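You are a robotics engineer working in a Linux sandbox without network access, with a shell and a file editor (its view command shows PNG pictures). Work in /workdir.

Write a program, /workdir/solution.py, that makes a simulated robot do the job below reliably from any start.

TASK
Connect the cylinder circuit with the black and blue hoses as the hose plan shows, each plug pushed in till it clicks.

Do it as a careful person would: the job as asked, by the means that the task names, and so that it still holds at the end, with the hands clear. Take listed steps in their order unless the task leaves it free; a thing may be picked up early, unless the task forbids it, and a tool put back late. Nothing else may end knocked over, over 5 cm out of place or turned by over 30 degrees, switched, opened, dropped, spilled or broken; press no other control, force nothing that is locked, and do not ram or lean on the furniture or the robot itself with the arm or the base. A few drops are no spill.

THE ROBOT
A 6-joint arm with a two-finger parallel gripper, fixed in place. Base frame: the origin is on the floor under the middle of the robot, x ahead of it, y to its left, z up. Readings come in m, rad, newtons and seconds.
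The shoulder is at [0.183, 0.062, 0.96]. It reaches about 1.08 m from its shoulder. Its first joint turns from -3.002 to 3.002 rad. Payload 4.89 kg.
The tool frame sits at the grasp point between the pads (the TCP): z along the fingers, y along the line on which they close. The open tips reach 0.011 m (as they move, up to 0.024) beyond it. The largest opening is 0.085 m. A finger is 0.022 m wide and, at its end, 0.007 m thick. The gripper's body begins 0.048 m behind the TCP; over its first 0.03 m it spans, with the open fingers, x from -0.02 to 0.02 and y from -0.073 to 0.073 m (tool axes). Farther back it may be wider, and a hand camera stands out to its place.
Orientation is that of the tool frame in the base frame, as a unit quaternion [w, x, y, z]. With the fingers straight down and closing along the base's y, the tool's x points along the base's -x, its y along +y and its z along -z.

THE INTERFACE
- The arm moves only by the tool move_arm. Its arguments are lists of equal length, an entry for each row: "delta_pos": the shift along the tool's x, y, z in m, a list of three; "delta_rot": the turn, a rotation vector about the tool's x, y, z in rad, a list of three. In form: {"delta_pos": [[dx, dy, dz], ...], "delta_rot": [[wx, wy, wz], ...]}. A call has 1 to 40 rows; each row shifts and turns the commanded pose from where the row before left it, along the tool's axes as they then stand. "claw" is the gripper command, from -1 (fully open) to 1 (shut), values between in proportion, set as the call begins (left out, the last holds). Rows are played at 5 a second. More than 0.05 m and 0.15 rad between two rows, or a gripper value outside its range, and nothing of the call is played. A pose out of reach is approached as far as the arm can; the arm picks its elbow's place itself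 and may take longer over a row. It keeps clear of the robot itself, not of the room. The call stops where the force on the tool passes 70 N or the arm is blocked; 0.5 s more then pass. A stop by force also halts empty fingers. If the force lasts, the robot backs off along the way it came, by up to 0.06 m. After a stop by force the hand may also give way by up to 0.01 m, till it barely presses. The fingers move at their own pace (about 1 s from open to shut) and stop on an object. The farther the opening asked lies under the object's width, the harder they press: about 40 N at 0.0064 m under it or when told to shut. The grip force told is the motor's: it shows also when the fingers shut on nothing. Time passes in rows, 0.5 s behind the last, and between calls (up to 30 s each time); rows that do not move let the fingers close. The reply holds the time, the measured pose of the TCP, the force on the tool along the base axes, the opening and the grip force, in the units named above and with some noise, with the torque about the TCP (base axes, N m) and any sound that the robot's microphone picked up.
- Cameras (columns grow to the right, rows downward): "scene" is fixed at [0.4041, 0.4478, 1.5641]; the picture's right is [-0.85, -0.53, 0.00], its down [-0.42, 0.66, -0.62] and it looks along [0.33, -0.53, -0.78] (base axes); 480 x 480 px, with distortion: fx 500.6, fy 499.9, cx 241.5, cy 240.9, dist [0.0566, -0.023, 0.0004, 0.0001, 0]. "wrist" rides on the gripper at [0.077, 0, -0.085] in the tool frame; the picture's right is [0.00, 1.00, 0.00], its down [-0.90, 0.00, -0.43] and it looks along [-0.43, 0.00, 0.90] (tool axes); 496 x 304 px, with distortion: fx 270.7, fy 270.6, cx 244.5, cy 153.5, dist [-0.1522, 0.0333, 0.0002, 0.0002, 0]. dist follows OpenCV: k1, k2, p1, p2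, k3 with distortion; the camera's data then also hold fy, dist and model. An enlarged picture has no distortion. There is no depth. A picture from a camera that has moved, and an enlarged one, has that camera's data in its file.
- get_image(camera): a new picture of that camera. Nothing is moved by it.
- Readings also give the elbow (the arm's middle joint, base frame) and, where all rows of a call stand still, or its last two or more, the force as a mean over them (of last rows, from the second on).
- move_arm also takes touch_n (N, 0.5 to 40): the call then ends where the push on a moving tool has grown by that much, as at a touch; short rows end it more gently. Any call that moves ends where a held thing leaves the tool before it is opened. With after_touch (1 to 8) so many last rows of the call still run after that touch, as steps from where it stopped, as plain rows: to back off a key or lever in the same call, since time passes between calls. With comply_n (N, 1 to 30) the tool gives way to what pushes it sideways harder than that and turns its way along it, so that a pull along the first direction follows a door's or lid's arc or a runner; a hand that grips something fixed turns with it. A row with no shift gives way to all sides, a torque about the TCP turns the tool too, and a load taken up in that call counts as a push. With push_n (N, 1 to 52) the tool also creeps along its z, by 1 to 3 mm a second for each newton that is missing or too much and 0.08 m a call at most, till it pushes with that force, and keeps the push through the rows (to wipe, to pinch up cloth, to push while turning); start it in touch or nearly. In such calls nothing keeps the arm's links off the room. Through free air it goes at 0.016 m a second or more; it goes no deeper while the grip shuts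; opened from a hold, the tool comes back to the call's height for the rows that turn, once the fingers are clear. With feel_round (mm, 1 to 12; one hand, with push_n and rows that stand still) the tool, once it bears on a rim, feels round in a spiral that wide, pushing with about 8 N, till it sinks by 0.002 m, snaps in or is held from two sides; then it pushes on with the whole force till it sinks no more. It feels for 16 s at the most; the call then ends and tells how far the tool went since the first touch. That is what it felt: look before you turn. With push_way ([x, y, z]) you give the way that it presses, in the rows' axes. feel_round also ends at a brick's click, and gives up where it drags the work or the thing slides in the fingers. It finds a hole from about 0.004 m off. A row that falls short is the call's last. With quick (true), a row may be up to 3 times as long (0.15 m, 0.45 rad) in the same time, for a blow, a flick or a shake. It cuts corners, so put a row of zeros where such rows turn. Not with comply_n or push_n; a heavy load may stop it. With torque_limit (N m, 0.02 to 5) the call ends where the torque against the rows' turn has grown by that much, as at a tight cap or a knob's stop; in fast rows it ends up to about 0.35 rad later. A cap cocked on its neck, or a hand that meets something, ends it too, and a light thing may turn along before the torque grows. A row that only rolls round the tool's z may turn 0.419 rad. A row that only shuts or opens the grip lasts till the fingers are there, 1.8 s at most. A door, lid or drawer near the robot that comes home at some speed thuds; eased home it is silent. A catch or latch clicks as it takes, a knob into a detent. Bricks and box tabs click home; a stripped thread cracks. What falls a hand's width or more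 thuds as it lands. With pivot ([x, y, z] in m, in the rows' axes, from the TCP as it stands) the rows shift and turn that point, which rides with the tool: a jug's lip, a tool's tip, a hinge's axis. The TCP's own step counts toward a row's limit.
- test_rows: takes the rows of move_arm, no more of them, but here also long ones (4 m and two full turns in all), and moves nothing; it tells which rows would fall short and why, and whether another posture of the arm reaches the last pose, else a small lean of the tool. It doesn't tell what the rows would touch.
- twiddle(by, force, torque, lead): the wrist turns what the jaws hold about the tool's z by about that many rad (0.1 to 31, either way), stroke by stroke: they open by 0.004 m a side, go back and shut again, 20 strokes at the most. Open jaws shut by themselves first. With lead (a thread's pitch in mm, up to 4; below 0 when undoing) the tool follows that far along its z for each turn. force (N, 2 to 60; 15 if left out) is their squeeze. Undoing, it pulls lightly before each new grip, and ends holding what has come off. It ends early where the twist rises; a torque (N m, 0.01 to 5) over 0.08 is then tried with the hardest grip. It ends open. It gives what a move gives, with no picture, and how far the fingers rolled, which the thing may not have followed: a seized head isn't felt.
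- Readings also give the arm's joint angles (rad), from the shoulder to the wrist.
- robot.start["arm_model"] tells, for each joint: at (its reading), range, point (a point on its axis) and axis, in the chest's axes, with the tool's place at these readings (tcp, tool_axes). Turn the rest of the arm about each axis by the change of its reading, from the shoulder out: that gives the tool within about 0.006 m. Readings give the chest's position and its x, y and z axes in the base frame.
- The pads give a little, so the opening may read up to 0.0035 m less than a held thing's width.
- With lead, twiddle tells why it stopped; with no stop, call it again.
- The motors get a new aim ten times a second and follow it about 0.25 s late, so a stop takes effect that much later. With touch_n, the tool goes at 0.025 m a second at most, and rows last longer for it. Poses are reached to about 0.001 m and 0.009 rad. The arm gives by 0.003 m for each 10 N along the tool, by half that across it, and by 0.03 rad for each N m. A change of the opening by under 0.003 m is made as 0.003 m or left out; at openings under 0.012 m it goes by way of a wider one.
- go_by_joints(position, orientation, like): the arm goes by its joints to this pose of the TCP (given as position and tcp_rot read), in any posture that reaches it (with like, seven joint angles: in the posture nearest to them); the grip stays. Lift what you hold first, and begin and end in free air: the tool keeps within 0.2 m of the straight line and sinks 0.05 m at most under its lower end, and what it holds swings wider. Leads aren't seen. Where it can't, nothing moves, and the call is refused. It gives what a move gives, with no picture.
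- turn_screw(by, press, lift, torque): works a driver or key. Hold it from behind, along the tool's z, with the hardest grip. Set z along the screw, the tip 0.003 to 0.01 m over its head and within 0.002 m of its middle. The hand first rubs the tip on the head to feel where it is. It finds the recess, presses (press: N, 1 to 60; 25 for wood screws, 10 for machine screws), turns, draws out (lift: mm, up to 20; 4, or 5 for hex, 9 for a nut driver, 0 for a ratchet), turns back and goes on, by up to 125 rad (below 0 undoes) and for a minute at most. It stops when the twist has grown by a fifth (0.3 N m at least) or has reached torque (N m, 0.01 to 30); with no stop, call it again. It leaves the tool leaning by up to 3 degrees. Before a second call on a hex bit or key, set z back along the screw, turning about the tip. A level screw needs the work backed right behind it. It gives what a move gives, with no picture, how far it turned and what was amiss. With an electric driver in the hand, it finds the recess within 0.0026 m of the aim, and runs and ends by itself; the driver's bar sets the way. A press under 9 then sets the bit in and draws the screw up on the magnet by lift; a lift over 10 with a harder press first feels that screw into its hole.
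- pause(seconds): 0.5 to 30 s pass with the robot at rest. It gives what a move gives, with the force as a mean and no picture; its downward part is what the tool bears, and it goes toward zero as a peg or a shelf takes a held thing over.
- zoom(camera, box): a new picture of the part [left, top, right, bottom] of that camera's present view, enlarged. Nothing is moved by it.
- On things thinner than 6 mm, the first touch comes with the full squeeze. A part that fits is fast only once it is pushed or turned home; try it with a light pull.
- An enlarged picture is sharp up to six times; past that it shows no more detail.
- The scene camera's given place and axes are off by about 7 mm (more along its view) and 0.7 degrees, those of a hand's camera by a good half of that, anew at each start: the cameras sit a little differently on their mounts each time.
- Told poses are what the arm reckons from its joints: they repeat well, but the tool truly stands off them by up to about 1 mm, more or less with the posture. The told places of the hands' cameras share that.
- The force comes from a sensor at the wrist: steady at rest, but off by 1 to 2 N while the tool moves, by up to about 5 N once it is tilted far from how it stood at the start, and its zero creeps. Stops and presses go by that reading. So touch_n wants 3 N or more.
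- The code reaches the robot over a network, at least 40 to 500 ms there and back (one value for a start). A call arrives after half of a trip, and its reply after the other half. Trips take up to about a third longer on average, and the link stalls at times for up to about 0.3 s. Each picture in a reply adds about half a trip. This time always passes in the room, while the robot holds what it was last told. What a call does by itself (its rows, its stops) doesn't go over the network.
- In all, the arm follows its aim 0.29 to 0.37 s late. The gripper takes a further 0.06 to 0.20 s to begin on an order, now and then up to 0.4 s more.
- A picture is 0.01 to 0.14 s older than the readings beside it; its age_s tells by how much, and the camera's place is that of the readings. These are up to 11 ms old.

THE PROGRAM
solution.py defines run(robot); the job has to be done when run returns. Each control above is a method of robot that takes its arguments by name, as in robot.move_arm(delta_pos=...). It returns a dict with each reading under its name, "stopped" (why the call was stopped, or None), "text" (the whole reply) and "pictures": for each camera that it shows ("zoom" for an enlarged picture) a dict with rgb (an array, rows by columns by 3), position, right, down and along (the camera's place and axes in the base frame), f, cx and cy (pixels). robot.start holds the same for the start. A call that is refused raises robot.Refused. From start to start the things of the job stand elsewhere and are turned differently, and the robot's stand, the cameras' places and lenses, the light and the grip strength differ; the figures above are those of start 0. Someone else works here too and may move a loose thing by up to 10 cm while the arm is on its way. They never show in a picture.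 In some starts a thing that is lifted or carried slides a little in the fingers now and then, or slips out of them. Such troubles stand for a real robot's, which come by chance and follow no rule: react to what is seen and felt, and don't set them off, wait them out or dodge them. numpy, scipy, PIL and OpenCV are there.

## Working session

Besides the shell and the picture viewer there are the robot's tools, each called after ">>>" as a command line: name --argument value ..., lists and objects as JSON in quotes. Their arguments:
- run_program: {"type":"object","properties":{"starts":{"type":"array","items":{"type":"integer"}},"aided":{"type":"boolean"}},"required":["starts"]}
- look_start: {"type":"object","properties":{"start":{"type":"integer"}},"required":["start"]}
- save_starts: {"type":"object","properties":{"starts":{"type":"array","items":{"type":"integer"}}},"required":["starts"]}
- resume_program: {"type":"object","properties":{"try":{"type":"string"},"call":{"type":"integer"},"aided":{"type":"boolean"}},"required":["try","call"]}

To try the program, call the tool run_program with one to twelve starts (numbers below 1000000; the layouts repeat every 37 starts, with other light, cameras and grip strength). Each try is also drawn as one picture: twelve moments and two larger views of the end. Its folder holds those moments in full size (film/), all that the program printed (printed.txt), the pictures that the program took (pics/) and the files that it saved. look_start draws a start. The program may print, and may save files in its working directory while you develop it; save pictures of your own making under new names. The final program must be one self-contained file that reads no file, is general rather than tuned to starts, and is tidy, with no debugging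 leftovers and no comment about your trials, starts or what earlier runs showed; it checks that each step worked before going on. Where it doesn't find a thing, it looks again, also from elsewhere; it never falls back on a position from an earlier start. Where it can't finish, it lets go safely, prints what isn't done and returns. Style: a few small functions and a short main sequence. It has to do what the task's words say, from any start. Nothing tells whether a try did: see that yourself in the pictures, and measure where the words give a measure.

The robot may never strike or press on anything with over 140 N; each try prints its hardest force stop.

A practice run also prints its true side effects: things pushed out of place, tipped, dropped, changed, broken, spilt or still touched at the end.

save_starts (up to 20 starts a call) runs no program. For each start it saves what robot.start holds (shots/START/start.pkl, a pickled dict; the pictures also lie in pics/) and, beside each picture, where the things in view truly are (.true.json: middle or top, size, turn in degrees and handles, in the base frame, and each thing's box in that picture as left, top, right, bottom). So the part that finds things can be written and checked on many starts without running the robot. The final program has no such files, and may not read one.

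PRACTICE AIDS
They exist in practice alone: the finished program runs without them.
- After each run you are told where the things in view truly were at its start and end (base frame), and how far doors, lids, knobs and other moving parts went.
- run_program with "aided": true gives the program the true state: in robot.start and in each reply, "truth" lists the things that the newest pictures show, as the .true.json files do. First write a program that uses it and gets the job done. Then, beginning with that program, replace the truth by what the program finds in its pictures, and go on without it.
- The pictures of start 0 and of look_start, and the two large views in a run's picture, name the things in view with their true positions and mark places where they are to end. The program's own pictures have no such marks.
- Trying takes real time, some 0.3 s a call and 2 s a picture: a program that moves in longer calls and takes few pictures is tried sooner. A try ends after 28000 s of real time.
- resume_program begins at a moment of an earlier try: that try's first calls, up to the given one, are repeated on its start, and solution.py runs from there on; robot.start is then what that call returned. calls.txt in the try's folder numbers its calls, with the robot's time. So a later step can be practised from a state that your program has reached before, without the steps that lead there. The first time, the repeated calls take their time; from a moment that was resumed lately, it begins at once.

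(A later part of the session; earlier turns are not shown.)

```bash
cd /workdir/dev; sed -n 1,460p main.py
```

```text
"""Connects the cylinder circuit with the black and blue hoses as the hose plan shows.

Places on the table are complex numbers in the rail's frame: the origin lies under port P1,
the real axis points into the ports and the imaginary axis to their left. A direction is a
complex number of length 1. Lengths are in m.
"""
from collections import namedtuple
from itertools import combinations

import cv2
import numpy as np
from scipy import ndimage as ndi
from scipy.optimize import least_squares
from scipy.spatial.transform import Rotation

PLAN = [("black", "P2", "start 1"), ("black", "start 2", "valve 14"), ("blue", "P1", "valve 1"),
        ("blue", "valve 4", "A"), ("blue", "valve 2", "B")]
PORTS = {"P1": 0j, "P2": -0.032j, "start 1": -0.086j, "start 2": -0.118j, "valve 14": -0.172j,
         "valve 1": -0.204j, "valve 4": -0.236j, "valve 2": -0.268j, "A": -0.330j, "B": -0.430j}
PORT_HEIGHT = 0.0388
BENCH = (-0.32 - 0.665j, 0.012 + 0.1j)      # corners of the table top in front of the rail; a wall is on its right
HOSE_LENGTH = {"black": 0.220, "blue": 0.370}
LOOP_DEPTH = {"black": 0.140, "blue": 0.185}        # how far a connected hose reaches out from the rail
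HOSE_RADIUS, LOOP_RADIUS = 0.0025, 0.007    # a loop counts as thick, as it stands up
PLUG_HALF, PLUG_AXIS, STEM = 0.020, 0.0065, 0.010   # half length, height of the axis, stem length
COLLAR = 0.017                              # from a plug's middle back to its coloured collar
SHOULDER = -0.0118                          # where the collar is seen to end, from a plug's middle
GRIP_BACK = 0.025                           # from a plug's middle to the pads' middle, on its collar
SEATED_SPAN = 0.0270                        # from the collar of a seated plug to the port's ring
TIP_REACH, FINGER_HALF, OPENING, WIDE_OPEN = 0.024, 0.011, 0.021, 0.085
CARRY_HEIGHT = 0.06
CAMERA_AT, CAMERA_ALONG = np.array([0.077, 0, -0.085]), np.array([-0.43, 0, 0.903])
FIRST_JOINT = np.array([0.06, 0, 0.96])
TRACE_STEP, DEPTHS = 0.005, np.arange(-0.03, 0.02, 0.0002)
SHORT_STRETCH = 14                          # so many steps of hose stick out straight from the fingers
UP = np.array([0, 0, 1.0])

End = namedtuple("End", "spot way score port", defaults=[None])
Hose = namedtuple("Hose", "colour first last path cost shade", defaults=[None])
Pinch = namedtuple("Pinch", "index spot way sense drawback")
Pull = namedtuple("Pull", "gain start goal laid")


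# ---------------------------------------------------------------- arm and camera

def rotation(vector):
    return Rotation.from_rotvec(vector).as_matrix()


def tool_axes(yaw, lean):
    """Fingers down, camera behind them as seen along yaw, the hand leaning back by lean."""
    return rotation([0, 0, yaw]) @ rotation([0, -lean, 0]) @ np.diag([-1.0, 1, -1])


class View:
    """A picture of the hand camera; mount corrects the camera's told axes and place."""

    def __init__(self, picture, mount):
        self.rgb = picture["rgb"]
        self.told = (np.array(picture["position"]),
                     np.column_stack([picture[k] for k in ("right", "down", "along")]))
        self.focal, self.centre = picture["f"], np.array([picture["cx"], picture["cy"]])
        self.remount(mount)

    def remount(self, mount):
        self.at = self.told[0] + self.told[1] @ mount[3:]
        self.axes = self.told[1] @ rotation(mount[:3])

    def pixels(self, points):
        seen = (points - self.at) @ self.axes
        return seen[..., :2] / np.maximum(seen[..., 2:], 1e-3) * self.focal + self.centre

    def on_level(self, pixels, z):
        rays = np.c_[(pixels - self.centre) / self.focal, np.ones(len(pixels))] @ self.axes.T
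        return self.at + rays * (z - self.at[2]) / rays[:, 2:]


class Arm:
    def __init__(self, robot):
        self.robot, self.mount, self.heard_pop = robot, np.zeros(6), False
        self.note(robot.start)
        self.yaw, self.lean = self.posture

    def note(self, reply):
        self.at, self.gap = np.array(reply["position"]), reply["finger_gap"]
        self.axes = Rotation.from_quat(np.roll(reply["tcp_rot"], -1)).as_matrix()
        self.force = np.array(reply.get("mean force", reply["ft_force"]))
        self.heard_pop |= "pop" in reply["text"]
        wound = reply["joint angles"][0] - reply["joint angles"][-1]
        yaw = wound + np.angle(complex(self.axes[1, 1], -self.axes[0, 1]) / np.exp(1j * wound))
        self.posture = np.array([yaw, -np.arcsin(self.axes[2, 0])])
        return reply

    def rows(self, goal, step):
        change = [self.yaw, self.lean] - self.posture
        count = 1 + int(max(np.linalg.norm(goal - self.at) / step, np.linalg.norm(change) / 0.13))
        axes, shifts, turns = self.axes, [], []
        for share in np.arange(1, count + 1) / count:
            after = tool_axes(*self.posture + share * change)
            shifts.append((axes.T @ (goal - self.at) / count).tolist())
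            turns.append(Rotation.from_matrix(axes.T @ after).as_rotvec().tolist())
            axes = after
        return shifts, turns

    def play(self, shifts, turns, **options):
        """Plays the rows and lets the arm settle; the reply is that of the last call."""
        shifts, turns = shifts + [[0, 0, 0]] * 2, turns + [[0, 0, 0]] * 2
        for i in range(0, len(shifts), 40):
            reply = self.note(self.robot.move_arm(delta_pos=shifts[i:i + 40], delta_rot=turns[i:i + 40], **options))
            if reply["stopped"]:
                break
        return reply

    def go(self, goal, yaw=None, lean=None, step=0.04, gap=None, **options):
        """Moves in a straight line; true if nothing stopped the arm."""
        self.yaw, self.lean = self.yaw if yaw is None else yaw, self.lean if lean is None else lean
        if gap is not None:
            options["claw"] = 1 - 2 * gap / WIDE_OPEN
        return not self.play(*self.rows(goal, step), **options)["stopped"]

    def nudge(self, shift):
        """Shifts the commanded pose, so that a load already borne stays on."""
        count = 1 + int(np.linalg.norm(shift) / 0.002)
        return self.play([(self.axes.T @ shift / count).tolist()] * count, [[0, 0, 0]] * count)

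    def grip(self, gap):
        self.note(self.robot.move_arm(delta_pos=[[0, 0, 0]], delta_rot=[[0, 0, 0]], claw=1 - 2 * gap / WIDE_OPEN))

    def look(self, *box):
        return View(self.robot.zoom(camera="wrist", box=list(box))["pictures"]["zoom"], self.mount)

    def face(self, target, distance, yaw, lean):
        """Brings the target to the middle of the picture."""
        return self.go(target - tool_axes(yaw, lean) @ (CAMERA_AT + CAMERA_ALONG * distance), yaw, lean, gap=WIDE_OPEN)


def in_reach(point, yaw, lean, wall):
    """Whether the arm takes this pose with a bent elbow, its last joint in range and left of y = wall."""
    axes = tool_axes(yaw, lean)
    wrist = point - 0.242 * axes[:, 2] - FIRST_JOINT
    swing = np.arctan2(wrist[1], wrist[0]) - np.arcsin(min(1, 0.134 / np.hypot(*wrist[:2])))
    across = np.array([-np.sin(swing), np.cos(swing), 0])
    link = np.cross(axes[:, 2], across)
    forearm = wrist - 0.134 * across - 0.1 * link / np.linalg.norm(link)
    rightmost = min(forearm[1] - 0.065, (point + axes @ CAMERA_AT)[1] - 0.03, point[1] - 0.08)
    return np.linalg.norm(forearm) < 0.803 and abs(swing - yaw) < 2.85 and rightmost > wall


# ---------------------------------------------------------------- the rail

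class Rail:
    def __init__(self, pose):
        self.origin, self.table, self.yaw = complex(*pose[:2]), pose[2] - PORT_HEIGHT, pose[3]

    def point(self, spot, height):
        flat = self.origin + np.exp(1j * self.yaw) * np.asarray(spot)
        return np.stack(np.broadcast_arrays(flat.real, flat.imag, self.table + height), -1)

    def spot(self, point):
        return (complex(*point[:2]) - self.origin) / np.exp(1j * self.yaw)

    def vector(self, shift):
        return self.point(shift, 0) - self.point(0, 0)

    def ports(self):
        return self.point(list(PORTS.values()), PORT_HEIGHT)


def port_holes(view):
    """Pixels of the holes that blue rings enclose."""
    red, _, blue = np.moveaxis(view.rgb.astype(float), -1, 0)
    ring = blue - red > 0.3 * (blue + red + 30)
    labels, count = ndi.label(ndi.binary_fill_holes(ring) & ~ring)
    holes = [np.argwhere(labels == i) for i in range(1, count + 1)]
    return np.reshape([hole.mean(0)[::-1] for hole in holes if len(hole) >= 4], (-1, 2))


def match_rail(holes):
    """The rail pose (x, y, yaw) whose ports fit most of these holes, and about how many."""
    ports, best = np.array(list(PORTS.values())), (0, None)
    for a, b in combinations(sorted(holes, key=lambda hole: -hole.imag), 2):
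        for p, q in combinations(ports, 2):
            if abs(p - q) > 0.08 and abs(abs(a - b) - abs(p - q)) < 0.012:
                yaw = np.angle((a - b) / (p - q))
                origin = (a + b - np.exp(1j * yaw) * (p + q)) / 2
                miss = abs(origin + np.exp(1j * yaw) * ports[:, None] - holes).min(1)
                score = (1 - (miss / 0.012) ** 2).clip(0).sum()
                if score > best[0]:
                    best = score, (origin.real, origin.imag, yaw)
    return best


def fit_rail(views, pose):
    """Fits the camera's mount and the rail's pose to the port holes in all views."""
    sights = []
    for view in views:
        for hole in port_holes(view):
            miss = np.linalg.norm(view.pixels(Rail(pose).ports()) - hole, axis=1) / view.focal
            if miss.min() < 0.065:
                sights.append((view, miss.argmin(), hole))

    def misfit(x):
        for view in views:
            view.remount(x[:6])
        ports = Rail(x[6:]).ports()
        off = [(view.pixels(ports[i]) - hole) / view.focal / 0.001 for view, i, hole in sights]
        return np.r_[np.ravel(off), x[:3] / 0.007, x[3:6] / 0.004]

    fit = least_squares(misfit, np.r_[np.zeros(6), pose], loss="soft_l1")
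    if len(sights) >= 10 and np.median(abs(fit.fun)) < 1:
        return fit.x[:6], Rail(fit.x[6:])


def find_rail(arm):
    """Finds the row of ports, then measures it and the camera's mount from close by."""
    for x, y, z in ((0.85, -0.08, 0.78), (0.8, -0.2, 0.78), (0.8, 0.1, 0.78), (0.95, -0.08, 0.78)):
        arm.face(np.array([x, y, z - 0.02]), 0.45, 0, 0.4)
        views = [arm.look(left, 76, left + 210, 205) for left in (50, 236)]
        holes = np.vstack([view.on_level(port_holes(view), z) for view in views]) @ [1, 1j, 0]
        score, guess = match_rail(holes)
        if score < 6.5:
            continue
        pose, views = np.insert(guess, 2, z), []
        for spot, distance, yaw, lean in ((-0.06j, 0.2, 0.6, 0.45), (-0.2j, 0.3, 0, 0.1),
                                          (-0.2j, 0.19, 0, 0.65), (-0.36j, 0.2, -0.6, 0.45)):
            arm.face(Rail(pose).point(spot, PORT_HEIGHT), distance, pose[3] + yaw, lean)
            views.append(arm.look(124, 76, 372, 228))
        fitted = fit_rail(views, pose)
        if fitted:
            arm.mount, rail = fitted
            return rail


# ---------------------------------------------------------------- hoses and plugs in pictures

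def direction(step):
    return np.exp(1j * np.angle(step))


def patch(back, front, inner, outer):
    """Points of two strips that mirror each other about a plug's axis; the bounds are in mm."""
    u, v = np.meshgrid(np.arange(back, front + 0.1), np.arange(inner, outer + 0.1))
    return np.unique(np.r_[u + 1j * v, u - 1j * v]) / 1000


PLUG_TINT = [(patch(-20, -15, 3, 5), 1.16), (patch(-34, -22, 0, 1), 0.24),
             (patch(-32, -24, 4, 7), -0.5), (patch(-12, -2, 0, 4), -0.38)]
PLUG_EDGES = [(patch(12, 19, 0, 2), 0.65), (patch(-12, 9, 5, 8), 0.16),
              (patch(23, 29, 0, 4), -0.16), (patch(-12, -2, 0, 4), -0.22)]


def stencil(shapes, scale):
    """The weighted patches as a filter about the collar, turned and scaled to a map's cells."""
    spots = np.concatenate([(shape + COLLAR) * scale for shape, _ in shapes])
    weights = np.concatenate([np.full(len(shape), weight / len(shape)) for shape, weight in shapes])
    return np.histogram2d(spots.imag, spots.real, [np.arange(-47.5, 48)] * 2, weights=weights)[0]


def mosaic(views, points):
    """The colours at a grid of points, as shares of the colour that prevails."""
    total, weight = np.zeros(points.shape), 1e-6
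    for view in views:
        pixels = view.pixels(points).astype(np.float32)
        inset = np.minimum(pixels, np.array(view.rgb.shape[1::-1]) - 1 - pixels).min(-1).clip(0, 30)
        if inset.any():
            rgb = cv2.remap(view.rgb, pixels, None, cv2.INTER_LINEAR) + 3.0
            total += rgb / np.median(rgb[inset > 0], axis=0) * inset[..., None]
            weight += inset[..., None]
    return np.where(weight > 1, total / weight, 1).astype(np.float32)


class Map:
    """A part of the bench as seen from above, made of views from one camera place."""

    def __init__(self, views, rail, corner, far_corner, cell, level=PLUG_AXIS):
        self.corner, self.cell = corner, cell
        self.eye, self.eye_height = rail.spot(views[0].at), views[0].at[2] - rail.table
        size = (far_corner - corner) / cell
        self.spots = corner + cell * (np.arange(size.real) + 1j * np.arange(size.imag)[:, None])
        rgb = mosaic(views, rail.point(self.spots, level))
        bright = (rgb.max(-1) * 100).clip(1, 255)
        dark = np.log(cv2.medianBlur(bright.astype(np.uint8), int(0.02 / cell) * 2 + 1) / bright)
        self.tint = {colour: (tint / np.clip(np.quantile(tint, 0.997), 0.6, 1.4)).clip(-0.3, 1.2)
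                     for colour, tint in (("black", dark), ("blue", np.log(rgb[..., 2] / rgb[..., 0])))}
        self.edges = (ndi.gaussian_gradient_magnitude(dark, 0.0007 / cell) * 0.02 / cell).clip(0, 1)

    def read(self, layer, spots):
        at = (spots - self.corner) / self.cell
        return ndi.map_coordinates(layer, [at.imag, at.real], order=1)

    def likeness(self, colour, spots, ways):
        """How much like a plug it looks: a coloured collar between a hose and a bare metal body."""
        return sum(weight * self.read(layer, spots[..., None] + ways[..., None] * shape).mean(-1)
                   for layer, shapes in ((self.tint[colour], PLUG_TINT), (self.edges, PLUG_EDGES))
                   for shape, weight in shapes)

    def fit_plug(self, colour, guess, reach, swing):
        du, dv, turn = (a.ravel() for a in np.meshgrid(*[np.linspace(-1, 1, 5)] * 3))
        for shrink in (1, 0.4, 0.16):
            ways = guess.way * np.exp(1j * shrink * swing * turn)
            spots = guess.spot + shrink * reach * (du + 1j * dv) + COLLAR * (ways - guess.way)
            scores = self.likeness(colour, spots, ways)
            guess = End(spots[scores.argmax()], ways[scores.argmax()], scores.max())
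        return guess

    def along(self, colour, plug):
        """The tint along a plug's flanks, at the distances DEPTHS ahead of its middle."""
        strip = DEPTHS[:, None] + np.array([-0.0045j, -0.0035j, 0.0035j, 0.0045j])
        return self.read(self.tint[colour], plug.spot + plug.way * strip).mean(1)

    def shoulder(self, colour, plug):
        """How far ahead of a plug's middle its collar ends."""
        fall = ndi.gaussian_filter1d(self.along(colour, plug), 3, order=1)
        return DEPTHS[np.argmin(fall + (abs(DEPTHS - SHOULDER) > 0.007))]

    def shade(self, hose):
        """How much darker than usual, or how much hidden, a hose is at each point of its outline."""
        fine = np.interp(np.arange(-0.4, len(hose.path) - 0.5, 0.2), np.arange(len(hose.path)), hose.path)
        strip = fine[:, None] + direction(np.gradient(fine))[:, None] * np.array([-0.001j, 0, 0.001j])
        dark, blue = (self.read(self.tint[colour], strip) for colour in ("black", "blue"))
        dim = ndi.gaussian_filter1d(dark.min(1) if hose.colour == "blue" else dark.mean(1) + 2 * blue.min(1), 1)
        return np.pad((dim - ndi.median_filter(dim, 101, mode="mirror")).reshape(-1, 5).max(1), 4, constant_values=0.1)

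    def plugs(self, colour):
        ways = np.exp(1j * np.radians(np.arange(0, 360, 10)))
        scores = np.array([cv2.filter2D(self.tint[colour], -1, stencil(PLUG_TINT, way / self.cell))
                           + cv2.filter2D(self.edges, -1, stencil(PLUG_EDGES, way / self.cell)) for way in ways])
        best, way = scores.max(0), ways[scores.argmax(0)]
        peaks = (best == ndi.maximum_filter(best, int(0.015 / self.cell))) & (best > 1.1)
        plugs = [self.fit_plug(colour, End(spot + COLLAR * way, way, 0), 0.002, 0.15)
                 for spot, way in zip(self.spots[peaks], way[peaks])]
        return sorted((plug for plug in plugs if plug.score > 1.25), key=lambda plug: -plug.score)

    def trace(self, colour, first, lasts):
        """Follows a hose for its length from one end; gives the best way to each of the other ends.

        None among these stands for wherever the hose itself leads.
        """
        own, other = (self.tint[c] for c in sorted(self.tint, key=lambda c: c != colour))
        hose = np.maximum((ndi.gaussian_filter(own, 0.001 / self.cell) - 0.25) / 0.45, 0.5 * (other > 0.5)).clip(0, 1)
        turns, length = np.array([0, 0.07, -0.07, 0.16, -0.16, 0.3, -0.3, 0.55, -0.55]), HOSE_LENGTH[colour]
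        spots = first.spot - first.way * (PLUG_HALF + np.linspace(-0.003j, 0.003j, 5))
        ways, costs, history, best = np.full(5, -first.way), np.zeros(5), [], {}
        for run in np.arange(TRACE_STEP, length + 0.016, TRACE_STEP):
            ways = (ways[:, None] * np.exp(1j * turns)).ravel()
            spots = np.repeat(spots, len(turns)) + TRACE_STEP * ways
            to_port = min(run if first.port else 1, length - run if lasts[0] and lasts[0].port else 1)
            height = (PORT_HEIGHT - PLUG_AXIS) * np.exp(-(to_port / 0.11) ** 2)
            shown = self.eye + (spots - self.eye) * self.eye_height / (self.eye_height - height)
            costs = (costs[:, None] + 8 * turns ** 2).ravel() + 1 - self.read(hose, shown)
            order = np.argsort(costs)
            bins = np.round(spots[order] / 0.002) + 1e3 * (1 + 1j) * np.round(np.angle(ways[order]) / 0.12)
            keep = order[np.sort(np.unique(bins, return_index=True)[1])[:700]]
            spots, ways, costs = spots[keep], ways[keep], costs[keep]
            history.append((spots, keep // len(turns)))
            for key in lasts if run > length - 0.016 else ():
                last = key or End(spots[0] + ways[0] * PLUG_HALF, ways[0], 0.0)
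                total = (costs + abs(spots - last.spot + last.way * PLUG_HALF) ** 2 / 0.004 ** 2
                         + 8 * np.angle(ways / last.way) ** 2 + ((run - length) / 0.008) ** 2)
                if key not in best or total.min() < best[key].cost:
                    best[key] = Hose(colour, first, last, walk_back(history, total.argmin()), total.min())
        return list(best.values())


def walk_back(history, i):
    path = []
    for spots, parents in history[::-1]:
        path.append(spots[i])
        i = parents[i]
    return np.array(path[::-1])


def seated(port):
    return End(PORTS[port] - PLUG_HALF + STEM, 1 + 0j, 2.0, port)


def collar(plug):
    return plug.spot - GRIP_BACK * plug.way


def overlap(hose, other):
    """The cost of two paths that run along the same stretch of hose."""
    return 0.4 * (abs(hose.path[:, None] - other.path).min(1) < 0.0035).sum()


def rated(hose, loops):
    """A path costs more along a loop; a plugged hose that can't be followed may end at any plug that lies plain."""
    cost = hose.cost + sum(overlap(hose, loop) for loop in loops)
    plain = hose.last.score > 1.6 and all(abs(loop.path - hose.last.spot).min() > 0.035 for loop in loops)
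    if hose.first.port and plain and cost > 20 and abs(hose.last.spot - hose.first.spot) < HOSE_LENGTH[hose.colour]:
        return hose._replace(cost=20, path=np.linspace(hose.path[0], collar(hose.last), len(hose.path)))
    return hose._replace(cost=min(cost, 22) if hose.first.port and not hose.last.score else cost)


def readings(options, anchors, loose):
    """Each set of these paths that can be true together: its merit, where the anchored hoses end, the set."""
    for count in range(len(anchors) + loose + 1):
        for hoses in combinations(options, count):
            ends = [end for hose in hoses for end in hose[1:3]]
            if (sum(not hose.first.port for hose in hoses) <= loose
                    and all(abs(a.spot - b.spot) > 0.011 for a, b in combinations(ends, 2))):
                merit = (sum(15 - hose.cost for hose in hoses) + 4 * sum(end.score for end in ends)
                         - sum(overlap(*pair) for pair in combinations(hoses, 2)))
                yield merit, [next((h.last for h in hoses if h.first == end), end) for end in anchors], list(hoses)


def find_hoses(table, colour, filled):
    """The hoses of one colour, and by how much that reading beats one with other partners."""
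    links = [[seated(port) for port in link[1:] if port in filled] for link in PLAN if link[0] == colour]
    anchors, loose = [link[0] for link in links if len(link) == 1], links.count([])
    loops = [table.trace(colour, link[0], link[1:])[0] for link in links if len(link) == 2]
    plugs = [plug for plug in table.plugs(colour) if all(abs(plug.spot - PORTS[port]) > 0.035 for port in filled)][:9]
    paths = [rated(hose, loops) for first in anchors + (plugs if loose else [])
             for hose in table.trace(colour, first, [None] + plugs)]
    options = {frozenset(hose[1:3]): hose for hose in sorted(paths, key=lambda hose: -hose.cost) if hose.cost < 25}
    possible = list(readings(options.values(), anchors, loose))
    merit, partners, hoses = max(possible, key=lambda reading: reading[0])
    rivals = [other for other, ends, _ in possible if any(
        abs(end.spot - partner.spot) > 0.02 or (end.score and end != partner) for end, partner in zip(ends, partners))]
    return loops + hoses, merit - max(rivals, default=-np.inf)


def overview(arm, rail, filled, tries):
    """All hoses and how sure their pairing is; each further try looks from another place."""
    yaw, lean = rail.yaw, -0.05
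    eye = rail.point(-0.29 - 0.3j + 0.04j * np.sin(2.4 * tries), 0.52 + 0.015 * (tries % 3))
    arm.go(eye - tool_axes(yaw, lean) @ CAMERA_AT, yaw, lean, gap=WIDE_OPEN)
    views = [arm.look(left, top, left + 230, top + 141) for left in (25, 235) for top in (0, 95)]
    table = Map(views, rail, BENCH[0] - 0.015, BENCH[1], 0.001)
    found = [find_hoses(table, colour, filled) for colour in HOSE_LENGTH]
    hoses = [hose._replace(shade=table.shade(hose)) for hoses, _ in found for hose in hoses]
    return hoses, min(lead for _, lead in found)


def plug_play(row, colour, port):
    """How far a port's plug stands out of its seat, from its collar to the port's ring; None if it has none."""
    plug = seated(port)
    front = row.shoulder(colour, plug)
    ring = DEPTHS[np.argmax(ndi.gaussian_filter1d(row.along("blue", plug), 6) - 2 * (DEPTHS < STEM - 0.002))]
    if row.along(colour, plug)[abs(DEPTHS - front + 0.0035) < 0.002].mean() > 0.25:
        return ring - front - SEATED_SPAN


def measure_plugs(arm, rail, filled):
    """The play of the plug in each of these ports that is seen to hold one."""
    plays = {}
    for middle in (-0.06j, -0.22j, -0.38j):
        arm.face(rail.point(middle - 0.025, PORT_HEIGHT), 0.2, rail.yaw, 0.1)
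        row = Map([arm.look(124, 100, 372, 205)], rail, middle - 0.07 - 0.08j, middle + 0.012 + 0.08j,
                  0.0004, PORT_HEIGHT + 0.004)
        plays.update({port: plug_play(row, colour, port) for colour, *ports in PLAN for port in ports
                      if port in filled and abs(PORTS[port] - middle) < 0.065})
    return {port: play for port, play in plays.items() if play is not None}


# ---------------------------------------------------------------- choosing what to take

def flipped(hose):
    return hose._replace(first=hose.last, last=hose.first, path=hose.path[::-1], shade=hose.shade[::-1])
```

```bash
cd /workdir/dev; sed -n 461,940p main.py; cat debug.py
```

```text
def clutter_of(hoses):
    """Points and radii of these hoses and their plugs."""
    spots, radii = [[1 + 0j]], [[LOOP_RADIUS]]
    for hose in hoses:
        spots += [hose.path] + [end.spot + end.way * np.linspace(-0.014, 0.014, 8) for end in hose[1:3]]
        radii += [np.full(len(hose.path), LOOP_RADIUS if hose.last.port else HOSE_RADIUS), np.full(16, PLUG_AXIS)]
    return np.concatenate(spots), np.concatenate(radii)


def thick(clutter, radius):
    return clutter[0][clutter[1] >= radius], radius


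def room_on_table(spots, ways, clutter):
    """The free distance round the fingers where they stand astride these directions."""
    near = (clutter[0] - np.asarray(spots)[..., None]) / np.asarray(ways)[..., None]
    apart = np.hypot((abs(near.real) - FINGER_HALF - 0.003).clip(0), (abs(near.imag) - OPENING / 2 - 0.007).clip(0))
    return (apart - clutter[1]).min(-1)


def room_at_rail(spots, ways, filled):
    """The free distance between the hand and the valves or the plugs in them."""
    plugged = sum(abs(PORTS[port].imag - spots.imag) < 0.065 for port in filled) > 0
    fingers = 0.045 * abs(ways.imag) + 0.015 * abs(ways.real) + np.where(plugged, 0.032, 0.008)
    return -spots.real - np.maximum(fingers, -0.1 * ways.real)


def hand_point(rail, spot, way, height, lean):
    """Where the TCP is when the fingertips hold what lies at this spot, with its axis this high."""
    drop = TIP_REACH * np.cos(lean) + FINGER_HALF * np.sin(lean) - PLUG_AXIS
    return rail.point(spot - way * drop * np.tan(lean), height + drop)


def hand_yaw(rail, way):
    """The tool's yaw for a direction; the last joint has more room clockwise."""
    return rail.yaw + np.angle(way * np.exp(0.4j)) - 0.4


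def reaches(rail, spot, way, lean=0):
    wall = rail.point(BENCH[0] + 0.01j, 0)[1]
    return all(in_reach(hand_point(rail, spot, way, height, lean), hand_yaw(rail, way), lean, wall)
               for height in (PLUG_AXIS, PLUG_AXIS + 0.08))


def pick_lean(rail, plug, port):
    """The least lean at which the arm reaches both the plug and the port."""
    return next((lean for lean in (0, 0.05, 0.1, 0.15, 0.2)
                 if all(reaches(rail, collar(end), end.way, lean) for end in (plug, seated(port)))), None)


def off_bench(spot):
    """How far a spot lies outside the part of the table where a plug is safe."""
    low, high = BENCH[0] + 0.04 + 0.06j, -0.03 + 0.02j
    return abs(spot - complex(np.clip(spot.real, low.real, high.real), np.clip(spot.imag, low.imag, high.imag)))


def intrusion(hose, links):
    """How deep a hose lies in the places that the loops of these links take."""
    spots = np.r_[hose.path, [end.spot + 0.01 * end.way for end in hose[1:3]]]
    depths = np.zeros(len(spots))
    for colour, left, right in links:
        sideways = np.minimum(PORTS[left].imag - spots.imag, spots.imag - PORTS[right].imag) + 0.025
        depths = np.maximum(depths, np.minimum(sideways, spots.real + LOOP_DEPTH[colour]))
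    return depths.max() + 2 * depths.mean()


def outline(hose):
    """Points along a hose from the middle of one plug to that of the other."""
    body = np.array([-0.016, -0.011, -0.006, -0.001])
    return np.r_[hose.first.spot + hose.first.way * body[::-1], hose.path, hose.last.spot + hose.last.way * body]


def contacts(hose, other, reach=0.008):
    return abs(outline(hose)[:, None] - outline(other)) < reach


def lies_under(hose, other):
    """The lower of two hoses is shaded where they cross; a loop is always taken to be on top."""
    near = contacts(hose, other)
    return near.any() and (bool(other.last.port) or hose.shade[near.any(1)].max() > 0.7 * other.shade[near.any(0)].max())


def tangle(hose, other):
    """Zero if two hoses lie apart, else the more the farther one of them must slide to come clear."""
    near = contacts(hose, other, 0.013)
    if not near.any() or (hose.first.port and other.first.port):
        return 0
    slides = [np.flatnonzero(near.any(axis)[::sense]).max() for axis in (0, 1) for sense in (1, -1)]
    return 0.03 + 0.001 * min(slides)


def crowding(plug, hose):
    return max(0.04 - abs(outline(hose) - plug.spot + 0.012 * plug.way).min(), 0)


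def trail(goal, line, covered):
    """A stretch of hose with its start pulled to the goal; None if that would push it.

    It runs on through the first place where another hose lies on it.
    """
    if len(line) < SHORT_STRETCH:
        return np.full(len(line), goal)
    via = np.argmax(np.r_[covered[:-1], True])
    if all(abs(line[[via, -1]] - goal) > 0.97 * abs(line[[via, -1]] - line[0])):
        old, new = (np.linspace(start, line[via], via + 1) for start in (line[0], goal))
        slack = abs(np.diff(line[:via + 1])).sum() + 0.002 - abs(line[via] - np.array([line[0], goal]))
        route = np.r_[new + (line[:via + 1] - old) * np.clip(slack[1] / slack[0], 0.1, 1) ** 0.5, line[via + 1:]]
        runs = np.r_[0, np.cumsum(abs(np.diff(route)))]
        return np.interp(np.linspace(0, min(runs[-1], TRACE_STEP * (len(line) - 1)), len(line)), runs, route)


def random_pull(hose, index, covered, side, dice):
    """A new spot and direction for a point of the outline and how the hose would then lie, or None."""
    line, plugged = outline(hose), hose.first.port
    swing = side * dice.uniform(-0.1, 1.4)
    bend = swing * dice.uniform(1.2, 2.2)
    if plugged:
        spot = hose.path[0] - 0.93 * TRACE_STEP * (index - 4) * np.sinc(bend / 2 / np.pi) * np.exp(1j * swing)
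    else:
        spot = line[index] + dice.uniform(0, 0.32) * np.exp(2j * np.pi * dice.random())
    parts = np.arange(index, -1, -1)[:5 if plugged else None], np.arange(index, len(line))
    trails = [trail(spot, line[part], covered[part]) for part in parts]
    if abs(spot - line[index]) < 0.025 or off_bench(spot) > 0.01 or any(stretch is None for stretch in trails):
        return None
    to_first, to_last = (stretch[:2].mean() - spot for stretch in trails)
    way = -np.exp(1j * bend) if plugged else direction(to_last - to_first)
    if (to_first * to_last.conjugate()).real > 0 or (to_last / way).real < -1e-6:
        return None
    back, ahead = (stretch + (len(stretch) < SHORT_STRETCH) * sense * way * TRACE_STEP * np.arange(len(stretch))
                   for stretch, sense in zip(trails, (-1, 1)))
    line = np.r_[back[:0:-1], ahead]
    first, last = (End(line[end], direction(line[end] - line[inner]), 0) for end, inner in ((0, 1), (-1, -2)))
    return spot, way, hose._replace(first=hose.first if plugged else first, last=last, path=line[4:-4])


class Scene:
    """The hoses as last seen; the target is the hose whose last plug is to go into the next port."""

    def __init__(self, rail, filled, hoses, dice):
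        self.rail, self.filled, self.hoses, self.dice = rail, filled, hoses, dice
        self.closed = [link for link in PLAN if set(link[1:]) <= filled]
        self.link = max((link for link in PLAN if link not in self.closed), key=lambda link: len(filled & set(link)))
        self.port = next(port for port in self.link[1:] if port not in filled)
        self.partner = next((port for port in self.link[1:] if port in filled), None)
        self.side = 0 if not self.partner else 1 if self.partner == self.link[1] else -1
        options = [flipped(hose) if not self.partner and hose.first.spot.imag > hose.last.spot.imag else hose
                   for hose in hoses
                   if hose.colour == self.link[0] and hose.first.port == self.partner and not hose.last.port]
        self.target = min(options, key=lambda hose: self.trouble(hose) - 0.1 * hose.path.real.mean(), default=None)

    def others(self, hose):
        return [other for other in self.hoses if {*other[1:3]} != {*hose[1:3]}]

    def plug_room(self, plug, clutter):
        """The free distance round the hand at this plug; below zero if it cannot be taken there."""
        if pick_lean(self.rail, plug, self.port) is None or self.side * np.angle(plug.way) > 1:
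            return -0.05
        body = plug.spot + plug.way * np.linspace(-0.015, PLUG_HALF, 8)[:, None]
        return min(room_on_table(collar(plug), plug.way, clutter), room_at_rail(collar(plug), plug.way, self.filled),
                   abs(body[:5] - clutter[0]).min() - 0.006, abs(body - thick(clutter, LOOP_RADIUS)[0]).min() - 0.012)

    def lies_free(self, hose):
        return hose.last.score > 0 and self.plug_room(hose.last, clutter_of(self.others(hose))) > 0

    def covers(self, hose):
        """The hoses that lie on this one and would be caught up with it."""
        return [other for other in self.others(hose)
                if not (hose.first.port and other.first.port) and lies_under(hose, other)]

    def mislaid(self, hose, is_target):
        """How far a loose hose lies among the loops or where the next loop is to lie."""
        return 0 if hose.first.port else intrusion(hose, self.closed + ([] if is_target else [self.link]))

    def culprits(self):
        """The hoses that keep the target from being connected, or would be caught up or covered by it."""
        target, free, covers = self.target, self.lies_free(self.target), self.covers(self.target)
        found = [hose for hose in self.others(target) if not hose.first.port and (
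            lies_under(target, hose) or (not self.partner and self.mislaid(hose, False) > 0.012)
            or (not free and crowding(target.last, hose) > 0))]
        return found + [target] * bool(covers or not free or self.mislaid(target, True) > 0.012)

    def trouble(self, target, moved=None, laid=None):
        """How far the hoses are from lying apart, on the bench and clear of the loops, with the target's plug free.

        One of them may be thought of as moved and laid anew.
        """
        others = self.others(target)
        weights = [1.5 if lies_under(target, other) or (other is moved and not lies_under(other, target)) else 0.2
                   for other in others]
        target, *others = [laid if hose is moved else hose for hose in [target] + others]
        room, yaw = self.plug_room(target.last, clutter_of(others)), hand_yaw(self.rail, target.last.way)
        total = (0.03 * (room < 0.003) - min(room, 0.02) + 0.03 * max(abs(yaw + 0.2) - 2.1, 0)
                 + sum(weight * tangle(target, other) + crowding(target.last, other) for other, weight in zip(others, weights))
                 + 0.2 * sum(tangle(*pair) for pair in combinations(others, 2))
                 + 0.15 * sum(intrusion(hose, [link for link in PLAN if link[0] == hose.colour])
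                              for hose in others if not hose.first.port))
        return total + sum(self.mislaid(hose, hose is target) + 2 * sum(off_bench(end.spot) for end in hose[1:3] if not end.port)
                           for hose in [target] + others)

    def has_room(self, spot, way, clutter):
        """Whether the hand can come down here, clear of the loops and the rail."""
        return (spot.imag < 0.065 and room_on_table(spot, way, thick(clutter, LOOP_RADIUS)) > -0.004
                and room_at_rail(spot, way, self.filled) > 0 and reaches(self.rail, spot, way))

    def pinches(self, hose, clutter):
        """Points of a hose and its plugs that the hand can come to, each with a drawback."""
        line = outline(hose)
        ways = direction(ndi.gaussian_filter1d(line, 1.5, order=1, mode="nearest"))
        runs = TRACE_STEP * np.arange(len(line))
        for index, (spot, way, behind, ahead) in enumerate(zip(line, ways, runs, runs[::-1])):
            on_plug = (behind < 0.008 and hose.first.score) or (ahead < 0.008 and hose.last.score)
            sense = -1 if way.real < -0.4 else 1
            if ((on_plug or min(behind, ahead) > 0.035) and (behind > 0.12 or not hose.first.port)
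                    and self.has_room(spot, sense * way, clutter)):
                blocked = room_on_table(spot, way, thick(clutter, PLUG_AXIS) if on_plug else clutter) < 0.001
                drawback = 0.2 * blocked + 0.025 * (room_on_table(spot, way, clutter) < 0) + 0.01 * (not on_plug)
                yield Pinch(index, spot, way, sense, drawback + 0.1 * min(behind, ahead, 0.15))

    def pulls(self, hose):
        """Random ways to pinch a hose and pull it; their gain counts only the drawbacks so far."""
        clutter, hurdles = clutter_of(self.others(hose)), clutter_of(self.covers(hose))[0]
        pinches, covered = list(self.pinches(hose, clutter)), abs(outline(hose)[:, None] - hurdles).min(1) < 0.008
        odds = np.exp([-pinch.drawback / 0.015 for pinch in pinches])
        for pinch in (pinches[i] for i in self.dice.choice(len(odds), 2500, p=odds / odds.sum())) if pinches else ():
            pull = random_pull(hose, pinch.index, covered, self.side, self.dice)
            if pull:
                start, goal = (pinch.spot, pinch.sense * pinch.way), (pull[0], pinch.sense * pull[1])
                turn = abs(hand_yaw(self.rail, goal[1]) - hand_yaw(self.rail, start[1]))
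                if turn < 2.4 and self.has_room(*goal, clutter):
                    hooks = (abs(np.linspace(start[0], goal[0], 40)[:, None] - hurdles).min() < 0.005
                             or bool(hose.first.port) and covered[:pinch.index].any())
                    yield Pull(min(room_on_table(*goal, clutter), 0.005) - pinch.drawback - 0.07 * hooks
                               - 0.05 * abs(goal[0] - start[0]) - 0.005 * turn, start, goal, pull[2])

    def best_pull(self, hose):
        """The pull of this hose that leaves the least trouble; without start and goal if it can't be pinched."""
        now = self.trouble(self.target)
        pulls = (pull._replace(gain=pull.gain + now - self.trouble(self.target, hose, pull.laid)) for pull in self.pulls(hose))
        return max(pulls, key=lambda pull: pull.gain, default=Pull(0.02, None, None, hose))


# ---------------------------------------------------------------- handling

def look_closely(arm, rail, colour, plug, lean):
    """Hovers over a plug and measures it anew; None if it is no longer there."""
    yaw, corner = hand_yaw(rail, plug.way), 0.05 + 0.05j
    hover = hand_point(rail, collar(plug), plug.way, PLUG_AXIS, lean) - 0.08 * tool_axes(yaw, lean)[:, 2]
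    if arm.go(hover, yaw, lean):
        near = Map([arm.look(148, 104, 348, 226)], rail, plug.spot - corner, plug.spot + corner, 0.0004)
        found = near.fit_plug(colour, plug, 0.005, 0.2)
        if found.score > 1.3:
            return found._replace(spot=found.spot + (near.shoulder(colour, found) - SHOULDER) * found.way)


def touch_down(arm, rail, spot, way, lean, gap):
    """Lowers the fingertips till they touch; gives how far that is above the table."""
    point = hand_point(rail, spot, way, PLUG_AXIS, lean)
    if (arm.go(point + CARRY_HEIGHT * UP, hand_yaw(rail, way), lean, gap=gap)
            and arm.go(point + 0.006 * UP, step=0.01, touch_n=8)):
        arm.go(point - 0.004 * UP, step=0.001, touch_n=4)
    rise = arm.at[2] - point[2]
    arm.nudge(0.0005 * UP)
    return rise


def let_go(arm):
    arm.grip(OPENING)
    arm.go(arm.at + 0.08 * UP, step=0.02)


def holds_collar(arm):
    return 0.0105 < arm.gap < 0.0126


def pick(arm, rail, plug, lean):
    """Takes a plug by its collar, the pads against the shoulder ahead; gives the rise, or None."""
    rise = touch_down(arm, rail, collar(plug) - 0.0028 * plug.way, plug.way, lean, OPENING)
    if rise < 0.0032:
        arm.grip(0.013)
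        if arm.gap > 0.0145:                # on the wider body, so the collar lies farther back
            arm.grip(OPENING)
            arm.nudge(rail.vector(-0.004 * plug.way))
            arm.grip(0.013)
        arm.nudge(rail.vector(0.007 * plug.way))
        arm.grip(0)
        if holds_collar(arm):
            return rise
    let_go(arm)


def carry(arm, goal, yaw, height, limit):
    """Lifts what is held to this height and brings it to the goal; true if no pull passed the limit."""
    return (arm.go(np.r_[arm.at[:2], height], step=0.015, touch_n=limit)
            and arm.go(np.r_[goal[:2], height], yaw, step=0.02, touch_n=limit)
            and arm.go(goal, step=0.01, touch_n=limit))


def lay_down(arm, goal, yaw, height, limit):
    """Lays what is held down at the goal, or where it catches on the way."""
    if arm.gap > 0.001 and not carry(arm, goal, yaw, height, limit) and arm.at[2] > goal[2] + 0.01:
        arm.go(np.r_[arm.at[:2], goal[2]], *arm.posture, step=0.01, touch_n=limit)


def push(arm, rail, home, limit):
    """Pushes the held plug in step by step, up to the limit in N, and eases off; true if it clicked."""
    rest, inward = arm.force, rail.vector(1)
    for _ in range(18):
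        clicked = "snap" in arm.nudge(0.0015 * inward)["text"]
        force, short = (rest - arm.force) @ inward, (home - arm.at) @ inward
        if clicked or force > limit or (force > 10 and short > 0.0085):
            break
    arm.nudge((3 - force) / 3000 * inward)
    return clicked


def plug_in(arm, rail, hose, port):
    """Puts the hose's last plug into the port; true once it has clicked, else it is laid back."""
    lean = pick_lean(rail, hose.last, port)
    plug = look_closely(arm, rail, hose.colour, hose.last, lean)
    rise = plug and pick(arm, rail, plug, lean)
    if rise is None:
        return False
    origin, yaw, height = arm.at, arm.yaw, arm.at[2] + CARRY_HEIGHT
    home, clicked = hand_point(rail, collar(seated(port)), 1, PORT_HEIGHT + rise, lean), False
    if carry(arm, home - rail.vector(0.02), rail.yaw, height, 6) and holds_collar(arm):
        clicked = arm.go(home - rail.vector(0.012), step=0.005, touch_n=10) and push(arm, rail, home, 32)
        if not clicked:
            arm.go(home - rail.vector(0.02), step=0.003, touch_n=10)
    if not clicked:
        lay_down(arm, origin + 0.003 * UP, yaw, height, 6)
    let_go(arm)
    return clicked


def press_home(arm, rail, port, play):
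    """Pushes a plug that has crept out of its seat back in."""
    lean = pick_lean(rail, seated(port), port) or 0
    home = hand_point(rail, collar(seated(port)), 1, PORT_HEIGHT + 0.001, lean)
    start = home - rail.vector(play + 0.002)
    if arm.go(start + 0.08 * UP, rail.yaw, lean, gap=OPENING) and arm.go(start, step=0.005, touch_n=5):
        arm.grip(0)
        if arm.gap > 0.01:
            push(arm, rail, home, 18)
    let_go(arm)


def shift_hose(arm, rail, start, goal):
    """Pinches a hose and lays that point down at the goal."""
    if touch_down(arm, rail, *start, 0, OPENING) < 0.015:
        arm.grip(0)
        lay_down(arm, hand_point(rail, *goal, PLUG_AXIS + 0.005, 0), hand_yaw(rail, goal[1]), arm.at[2] + 0.045, 4)
    let_go(arm)


def rake(arm, rail, hose, filled):
    """Draws a hose away from the rail with the shut fingertips."""
    spots = [complex(min(spot.real + 0.016, 0.002), spot.imag) for spot in hose.path if spot.imag < 0.05
             and all(abs(PORTS[port].imag - spot.imag) > 0.05 for port in filled) and reaches(rail, spot, 1, 0.5)]
    if spots:
        spot = min(spots, key=lambda spot: spot.real)
        arm.go(hand_point(rail, spot - 0.05, 1, 0.1, 0.5), rail.yaw, 0.5, gap=0)
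        if touch_down(arm, rail, spot, 1, 0.5, 0) < 0.015:
            arm.go(arm.at - rail.vector(min(0.09, spot.real - BENCH[0].real - 0.06)), step=0.005, touch_n=10)
        arm.go(arm.at + 0.1 * UP, step=0.02)


# ---------------------------------------------------------------- the job

def move_hose(arm, scene, needed, chance):
    """Pulls the hose that it helps most to pull, give or take chance; false if that is neither needed nor much help."""
    pulls = [scene.best_pull(hose) for hose in scene.culprits() or [scene.target] * needed]
    pulls = [pull for pull in pulls if needed or pull.gain > 0.015]
    if pulls:
        pull = max(pulls, key=lambda pull: pull.gain + scene.dice.uniform(0, chance))
        if pull.start:
            shift_hose(arm, scene.rail, pull.start, pull.goal)
        else:
            rake(arm, scene.rail, pull.laid, scene.filled)
    return bool(pulls)


def connect(arm, rail, filled, dice):
    """Fills port after port, till all are filled, a plug pops out or nothing has gone in for a while."""
    tries = misses = 0
    arm.heard_pop = False
    while len(filled) < len(PORTS) and tries < 18 and not arm.heard_pop:
        hoses, lead = overview(arm, rail, filled, tries)
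        scene, tries = Scene(rail, filled, hoses, dice), tries + 1
        if not scene.target:
            continue
        needed = bool(lead < 4 or misses == 2 or not scene.lies_free(scene.target))
        if (needed or tries <= 8) and move_hose(arm, scene, needed, 0.008 * tries):
            misses = 0
        elif plug_in(arm, rail, scene.target, scene.port):
            filled.add(scene.port)
            tries = misses = 0
        else:
            misses += 1


def secure(arm, rail, filled):
    """Presses home the plugs that have crept out; gives the play of each plug that is still in its port."""
    plays = measure_plugs(arm, rail, filled)
    loose = {port: play for port, play in plays.items() if play > 0.001}
    for port, play in loose.items():
        press_home(arm, rail, port, play)
    return measure_plugs(arm, rail, filled) if loose else plays


def do_job(arm):
    """Connects and checks, again if need be; gives the ports that have no seated plug in the end."""
    rail, dice, filled, missing = find_rail(arm), np.random.default_rng(0), set(), list(PORTS)
    for _ in range(4):
        if rail and missing:
            connect(arm, rail, filled, dice)
            plays = secure(arm, rail, filled)
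            filled, missing = set(plays), [port for port in PORTS if plays.get(port, 1) > 0.002]
    return missing


def run(robot):
    arm = Arm(robot)
    try:
        missing = do_job(arm)
        print("Not done: no seated plug in " + ", ".join(missing) if missing else "All five hoses are connected.")
    except robot.Refused as refusal:
        print("Not done: the robot refused a call:", refusal)
        let_go(arm)
    arm.go(arm.at + [-0.15, 0, 0.2], 0, 0)


# ================= development wrapper
import pickle as _pk, sys as _sys, time as _time, traceback as _tb
np.set_printoptions(precision=4,suppress=True,linewidth=200)
_L=open('log.txt','w'); _S=dict(n=0,truth=None,data=[],views=[],calls=0,depth=0)
def _log(*a): print(*a,file=_L,flush=True)
def _fmt(x):
    if isinstance(x,End): return f"End({x.spot*1000:.1f},{np.degrees(np.angle(x.way)):.0f}deg,{x.score:.2f},{x.port})"
    if isinstance(x,Hose): return f"Hose({x.colour},{_fmt(x.first)},{_fmt(x.last)},{x.cost:.1f})"
    if isinstance(x,(list,tuple)): return '['+', '.join(_fmt(y) for y in x)+']'
    if isinstance(x,dict): return '{'+', '.join(f'{k}: {v*1000:.1f}' for k,v in x.items())+'}'
    if isinstance(x,(float,np.floating)): return f"{x:.4f}"
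    if isinstance(x,complex): return f"{x:.4f}"
    if isinstance(x,Scene): return f"Scene({x.port},partner={x.partner},free={x.target and x.lies_free(x.target)},covers={len(x.covers(x.target))},culprits={len(x.culprits())},target={_fmt(x.target)})"
    if isinstance(x,Rail): return f"Rail({x.origin:.4f},{x.table:.4f},{x.yaw:.4f})"
    if isinstance(x,(Arm,View,Map,set,np.random.Generator)) or (isinstance(x,np.ndarray) and x.size>3): return '.'
    return str(x)
class _Robot:
    def __init__(s,r): s.r=r; s.start=r.start; s.Refused=r.Refused
    def __getattr__(s,name):
        def call(**kw):
            r=getattr(s.r,name)(**kw); _S['calls']+=1
            if r.get('truth') is not None: _S['truth']=r['truth']
            if 'position' in r:
                extra=' | '.join(l for l in r['text'].split('\n') if not l.startswith(('time_s','position','tcp_rot','ft_','wrist_','finger_','grasp_','joint','elbow','chest','mean force')))
                _log(f"    #{_S['calls']} t={r['time_s']} p={r['position']} F={r.get('mean force',r['ft_force'])} gap={r['finger_gap']} g={r['grasp_force']} {extra[:110]}")
            for p in r.get('pictures',{}).values():
                p=dict(p); p['png']=cv2.imencode('.png',p.pop('rgb'))[1]; p['truth']=_S['truth']; p['call']=_S['calls']; _S['views'].append(p)
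            return r
        return call
def _wrap(name):
    f=globals()[name]
    def g(*a,**k):
        n=len(_S['views']); c=_S['calls']; rec=dict(fn=name,call=c,filled=next((set(x) for x in a if isinstance(x,set)),None))
        _log('>',name,f'@{c}',' '.join(_fmt(x) for x in a if not isinstance(x,list)))
        t=_time.process_time(); out=f(*a,**k)
        if name=='overview':
            for h in out[0]: _log('   ',_fmt(h))
            _log('<',name,_fmt(out[1:]),f'cpu {_time.process_time()-t:.1f}')
        else: _log('<',name,_fmt(out))
        arm=next((x for x in a if isinstance(x,Arm)),None); rail=next((x for x in a if isinstance(x,Rail)),None)
        plain=lambda x: (type(x).__name__,[plain(y) for y in x]) if isinstance(x,(End,Hose)) else [plain(y) for y in x] if isinstance(x,(list,tuple)) else None if isinstance(x,(Arm,Rail,View,Map,Scene,np.random.Generator)) else set(x) if isinstance(x,set) else x
        rec.update(views=list(range(n,len(_S['views']))),mount=arm and arm.mount,rail=rail and [rail.origin.real,rail.origin.imag,rail.table+PORT_HEIGHT,rail.yaw],args=plain(a),out=plain(out))
        _S['data'].append(rec)
        return out
    globals()[name]=g
for _n in ('find_rail','overview','move_hose','look_closely','pick','push','measure_plugs','press_home','lay_down','plug_in','let_go','shift_hose','rake','touch_down','carry'):
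    if _n in globals(): _wrap(_n)
_bp=Scene.best_pull
def _best(self,hose):
    p=_bp(self,hose)
    _log('    best', 'T' if hose is self.target else hose.colour[:3], f'{p.gain*1000:.0f}', f'({abs(p.start[0]-p.goal[0])*100:.0f}cm)' if p.start else '(none)')
    return p
Scene.best_pull=_best
_run=run
def run(robot):
    try: (globals().get('resume') or _run)(_Robot(robot))
    except Exception: _log(_tb.format_exc()); raise
    finally: _pk.dump(dict(data=_S['data'],views=_S['views']),open('data.pkl','wb'))
```

```bash
cd /workdir/runs; ls | tail -5; ls 022_start36; grep -n "shift_hose @" 022_start36/log.txt | head -20; awk '/> overview @149/,/> overview @161/' 022_start36/log.txt | cut -c1-260
```

```text
022_start30
022_start33
022_start34
022_start35
022_start36
calls.txt
data.pkl
film
film.png
log.txt
pics
printed.txt
solution.py
18:> shift_hose @16 . Rail(0.8191+0.0599j,0.7395,-0.0016) [-0.1139-0.3011j, 0.2871+0.9579j] [-0.0912-0.4771j, 0.0384+0.9993j]
50:> shift_hose @31 . Rail(0.8191+0.0599j,0.7395,-0.0016) [-0.1154-0.0769j, -0.0326+0.9995j] [-0.1358-0.0177j, -0.1716+0.9852j]
131:> shift_hose @77 . Rail(0.8191+0.0599j,0.7395,-0.0016) [-0.0946-0.4591j, 0.0775+0.9970j] [-0.1077-0.5461j, 0.0522+0.9986j]
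262:> shift_hose @154 . Rail(0.8191+0.0599j,0.7395,-0.0016) [-0.1374-0.2990j, 0.2224-0.9749j] [-0.1047-0.2973j, 0.2043-0.9789j]
290:> shift_hose @166 . Rail(0.8191+0.0599j,0.7395,-0.0016) [-0.1395-0.1599j, 0.1255+0.9921j] [-0.1953-0.0178j, -0.0417+0.9991j]
322:> shift_hose @181 . Rail(0.8191+0.0599j,0.7395,-0.0016) [-0.1380-0.4720j, 0.0020-1.0000j] [-0.2762-0.5749j, -0.2081-0.9781j]
404:> shift_hose @227 . Rail(0.8191+0.0599j,0.7395,-0.0016) [-0.1779-0.1785j, 0.1248+0.9922j] [-0.2793-0.1208j, -0.0373+0.9993j]
586:> shift_hose @336 . Rail(0.8191+0.0599j,0.7395,-0.0016) [-0.1992-0.4273j, -0.1822-0.9833j] [-0.2428-0.4932j, -0.1992-0.9800j]
618:> shift_hose @351 . Rail(0.8191+0.0599j,0.7395,-0.0016) [-0.1705-0.4939j, -0.1283+0.9917j] [-0.2671-0.4873j, 0.1627+0.9867j]
> overview @149 . Rail(0.8191+0.0599j,0.7395,-0.0016) . 0
    #150 t=284.9 p=[0.6012, -0.2401, 1.1713] F=[-0.41, 0.03, -0.03] gap=0.0851 g=0.0 
    Hose(black,End(-10.0-32.0j,0deg,2.00,P2),End(-10.0-86.0j,0deg,2.00,start 1),7.1)
    Hose(black,End(-10.0-118.0j,0deg,2.00,start 2),End(-137.2-300.0j,-78deg,2.01,None),2.8)
    Hose(blue,End(-137.5-474.2j,-88deg,2.05,None),End(-181.5-66.0j,92deg,2.03,None),2.4)
    Hose(blue,End(-224.5-147.6j,99deg,2.05,None),End(-163.9-553.5j,-83deg,2.00,None),2.6)
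    Hose(blue,End(-207.6-564.0j,-105deg,2.09,None),End(-139.5-159.9j,80deg,2.03,None),1.7)
< overview [28.2821] cpu 3.6
> move_hose @154 . Scene(valve 14,partner=start 2,free=False,covers=0,culprits=3,target=Hose(black,End(-10.0-118.0j,0deg,2.00,start 2),End(-137.2-300.0j,-78deg,2.01,None),2.8)) True 0.0080
    best blu 4 (3cm)
    best blu 56 (16cm)
    best T 91 (3cm)
> shift_hose @154 . Rail(0.8191+0.0599j,0.7395,-0.0016) [-0.1374-0.2990j, 0.2224-0.9749j] [-0.1047-0.2973j, 0.2043-0.9789j]
> touch_down @154 . Rail(0.8191+0.0599j,0.7395,-0.0016) -0.1374-0.2990j 0.2224-0.9749j 0 0.0210
    #155 t=299.0 p=[0.6816, -0.2407, 0.823] F=[0.24, -0.15, -0.24] gap=0.0211 g=0.0 
    #156 t=302.2 p=[0.6806, -0.239, 0.7711] F=[-0.37, 0.6, 3.22] gap=0.0211 g=0.0 
    #157 t=303.6 p=[0.6807, -0.2389, 0.7713] F=[-0.1, 0.3, 2.6] gap=0.0211 g=0.0 stopped in row 4: the force on the tool changed by as much as was asked; the commanded pose now lies on the ro
    #158 t=304.8 p=[0.6806, -0.2389, 0.7712] F=[-0.11, 0.24, 2.75] gap=0.0211 g=0.5 
< touch_down 0.0078
    #159 t=306.2 p=[0.6813, -0.2391, 0.7769] F=[-1.21, 0.29, 7.01] gap=0.0 g=25.3 stops so far: 1, the hardest at 70 N | stopped in row 1: the force on the tool passed its limit at 70 N (the r
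> lay_down @159 . [ 0.7139 -0.2372  0.7685] -1.3666 0.8219 4
< lay_down None
> let_go @159 .
    #160 t=307.4 p=[0.6812, -0.2391, 0.7769] F=[-0.1, -0.15, 0.26] gap=0.0209 g=0.1 stops so far: 1, the hardest at 70 N
    #161 t=309.3 p=[0.6808, -0.239, 0.8565] F=[-0.15, 0.09, -0.27] gap=0.0209 g=0.1 stops so far: 1, the hardest at 70 N
< let_go None
< shift_hose None
< move_hose True
> overview @161 . Rail(0.8191+0.0599j,0.7395,-0.0016) . 1
```

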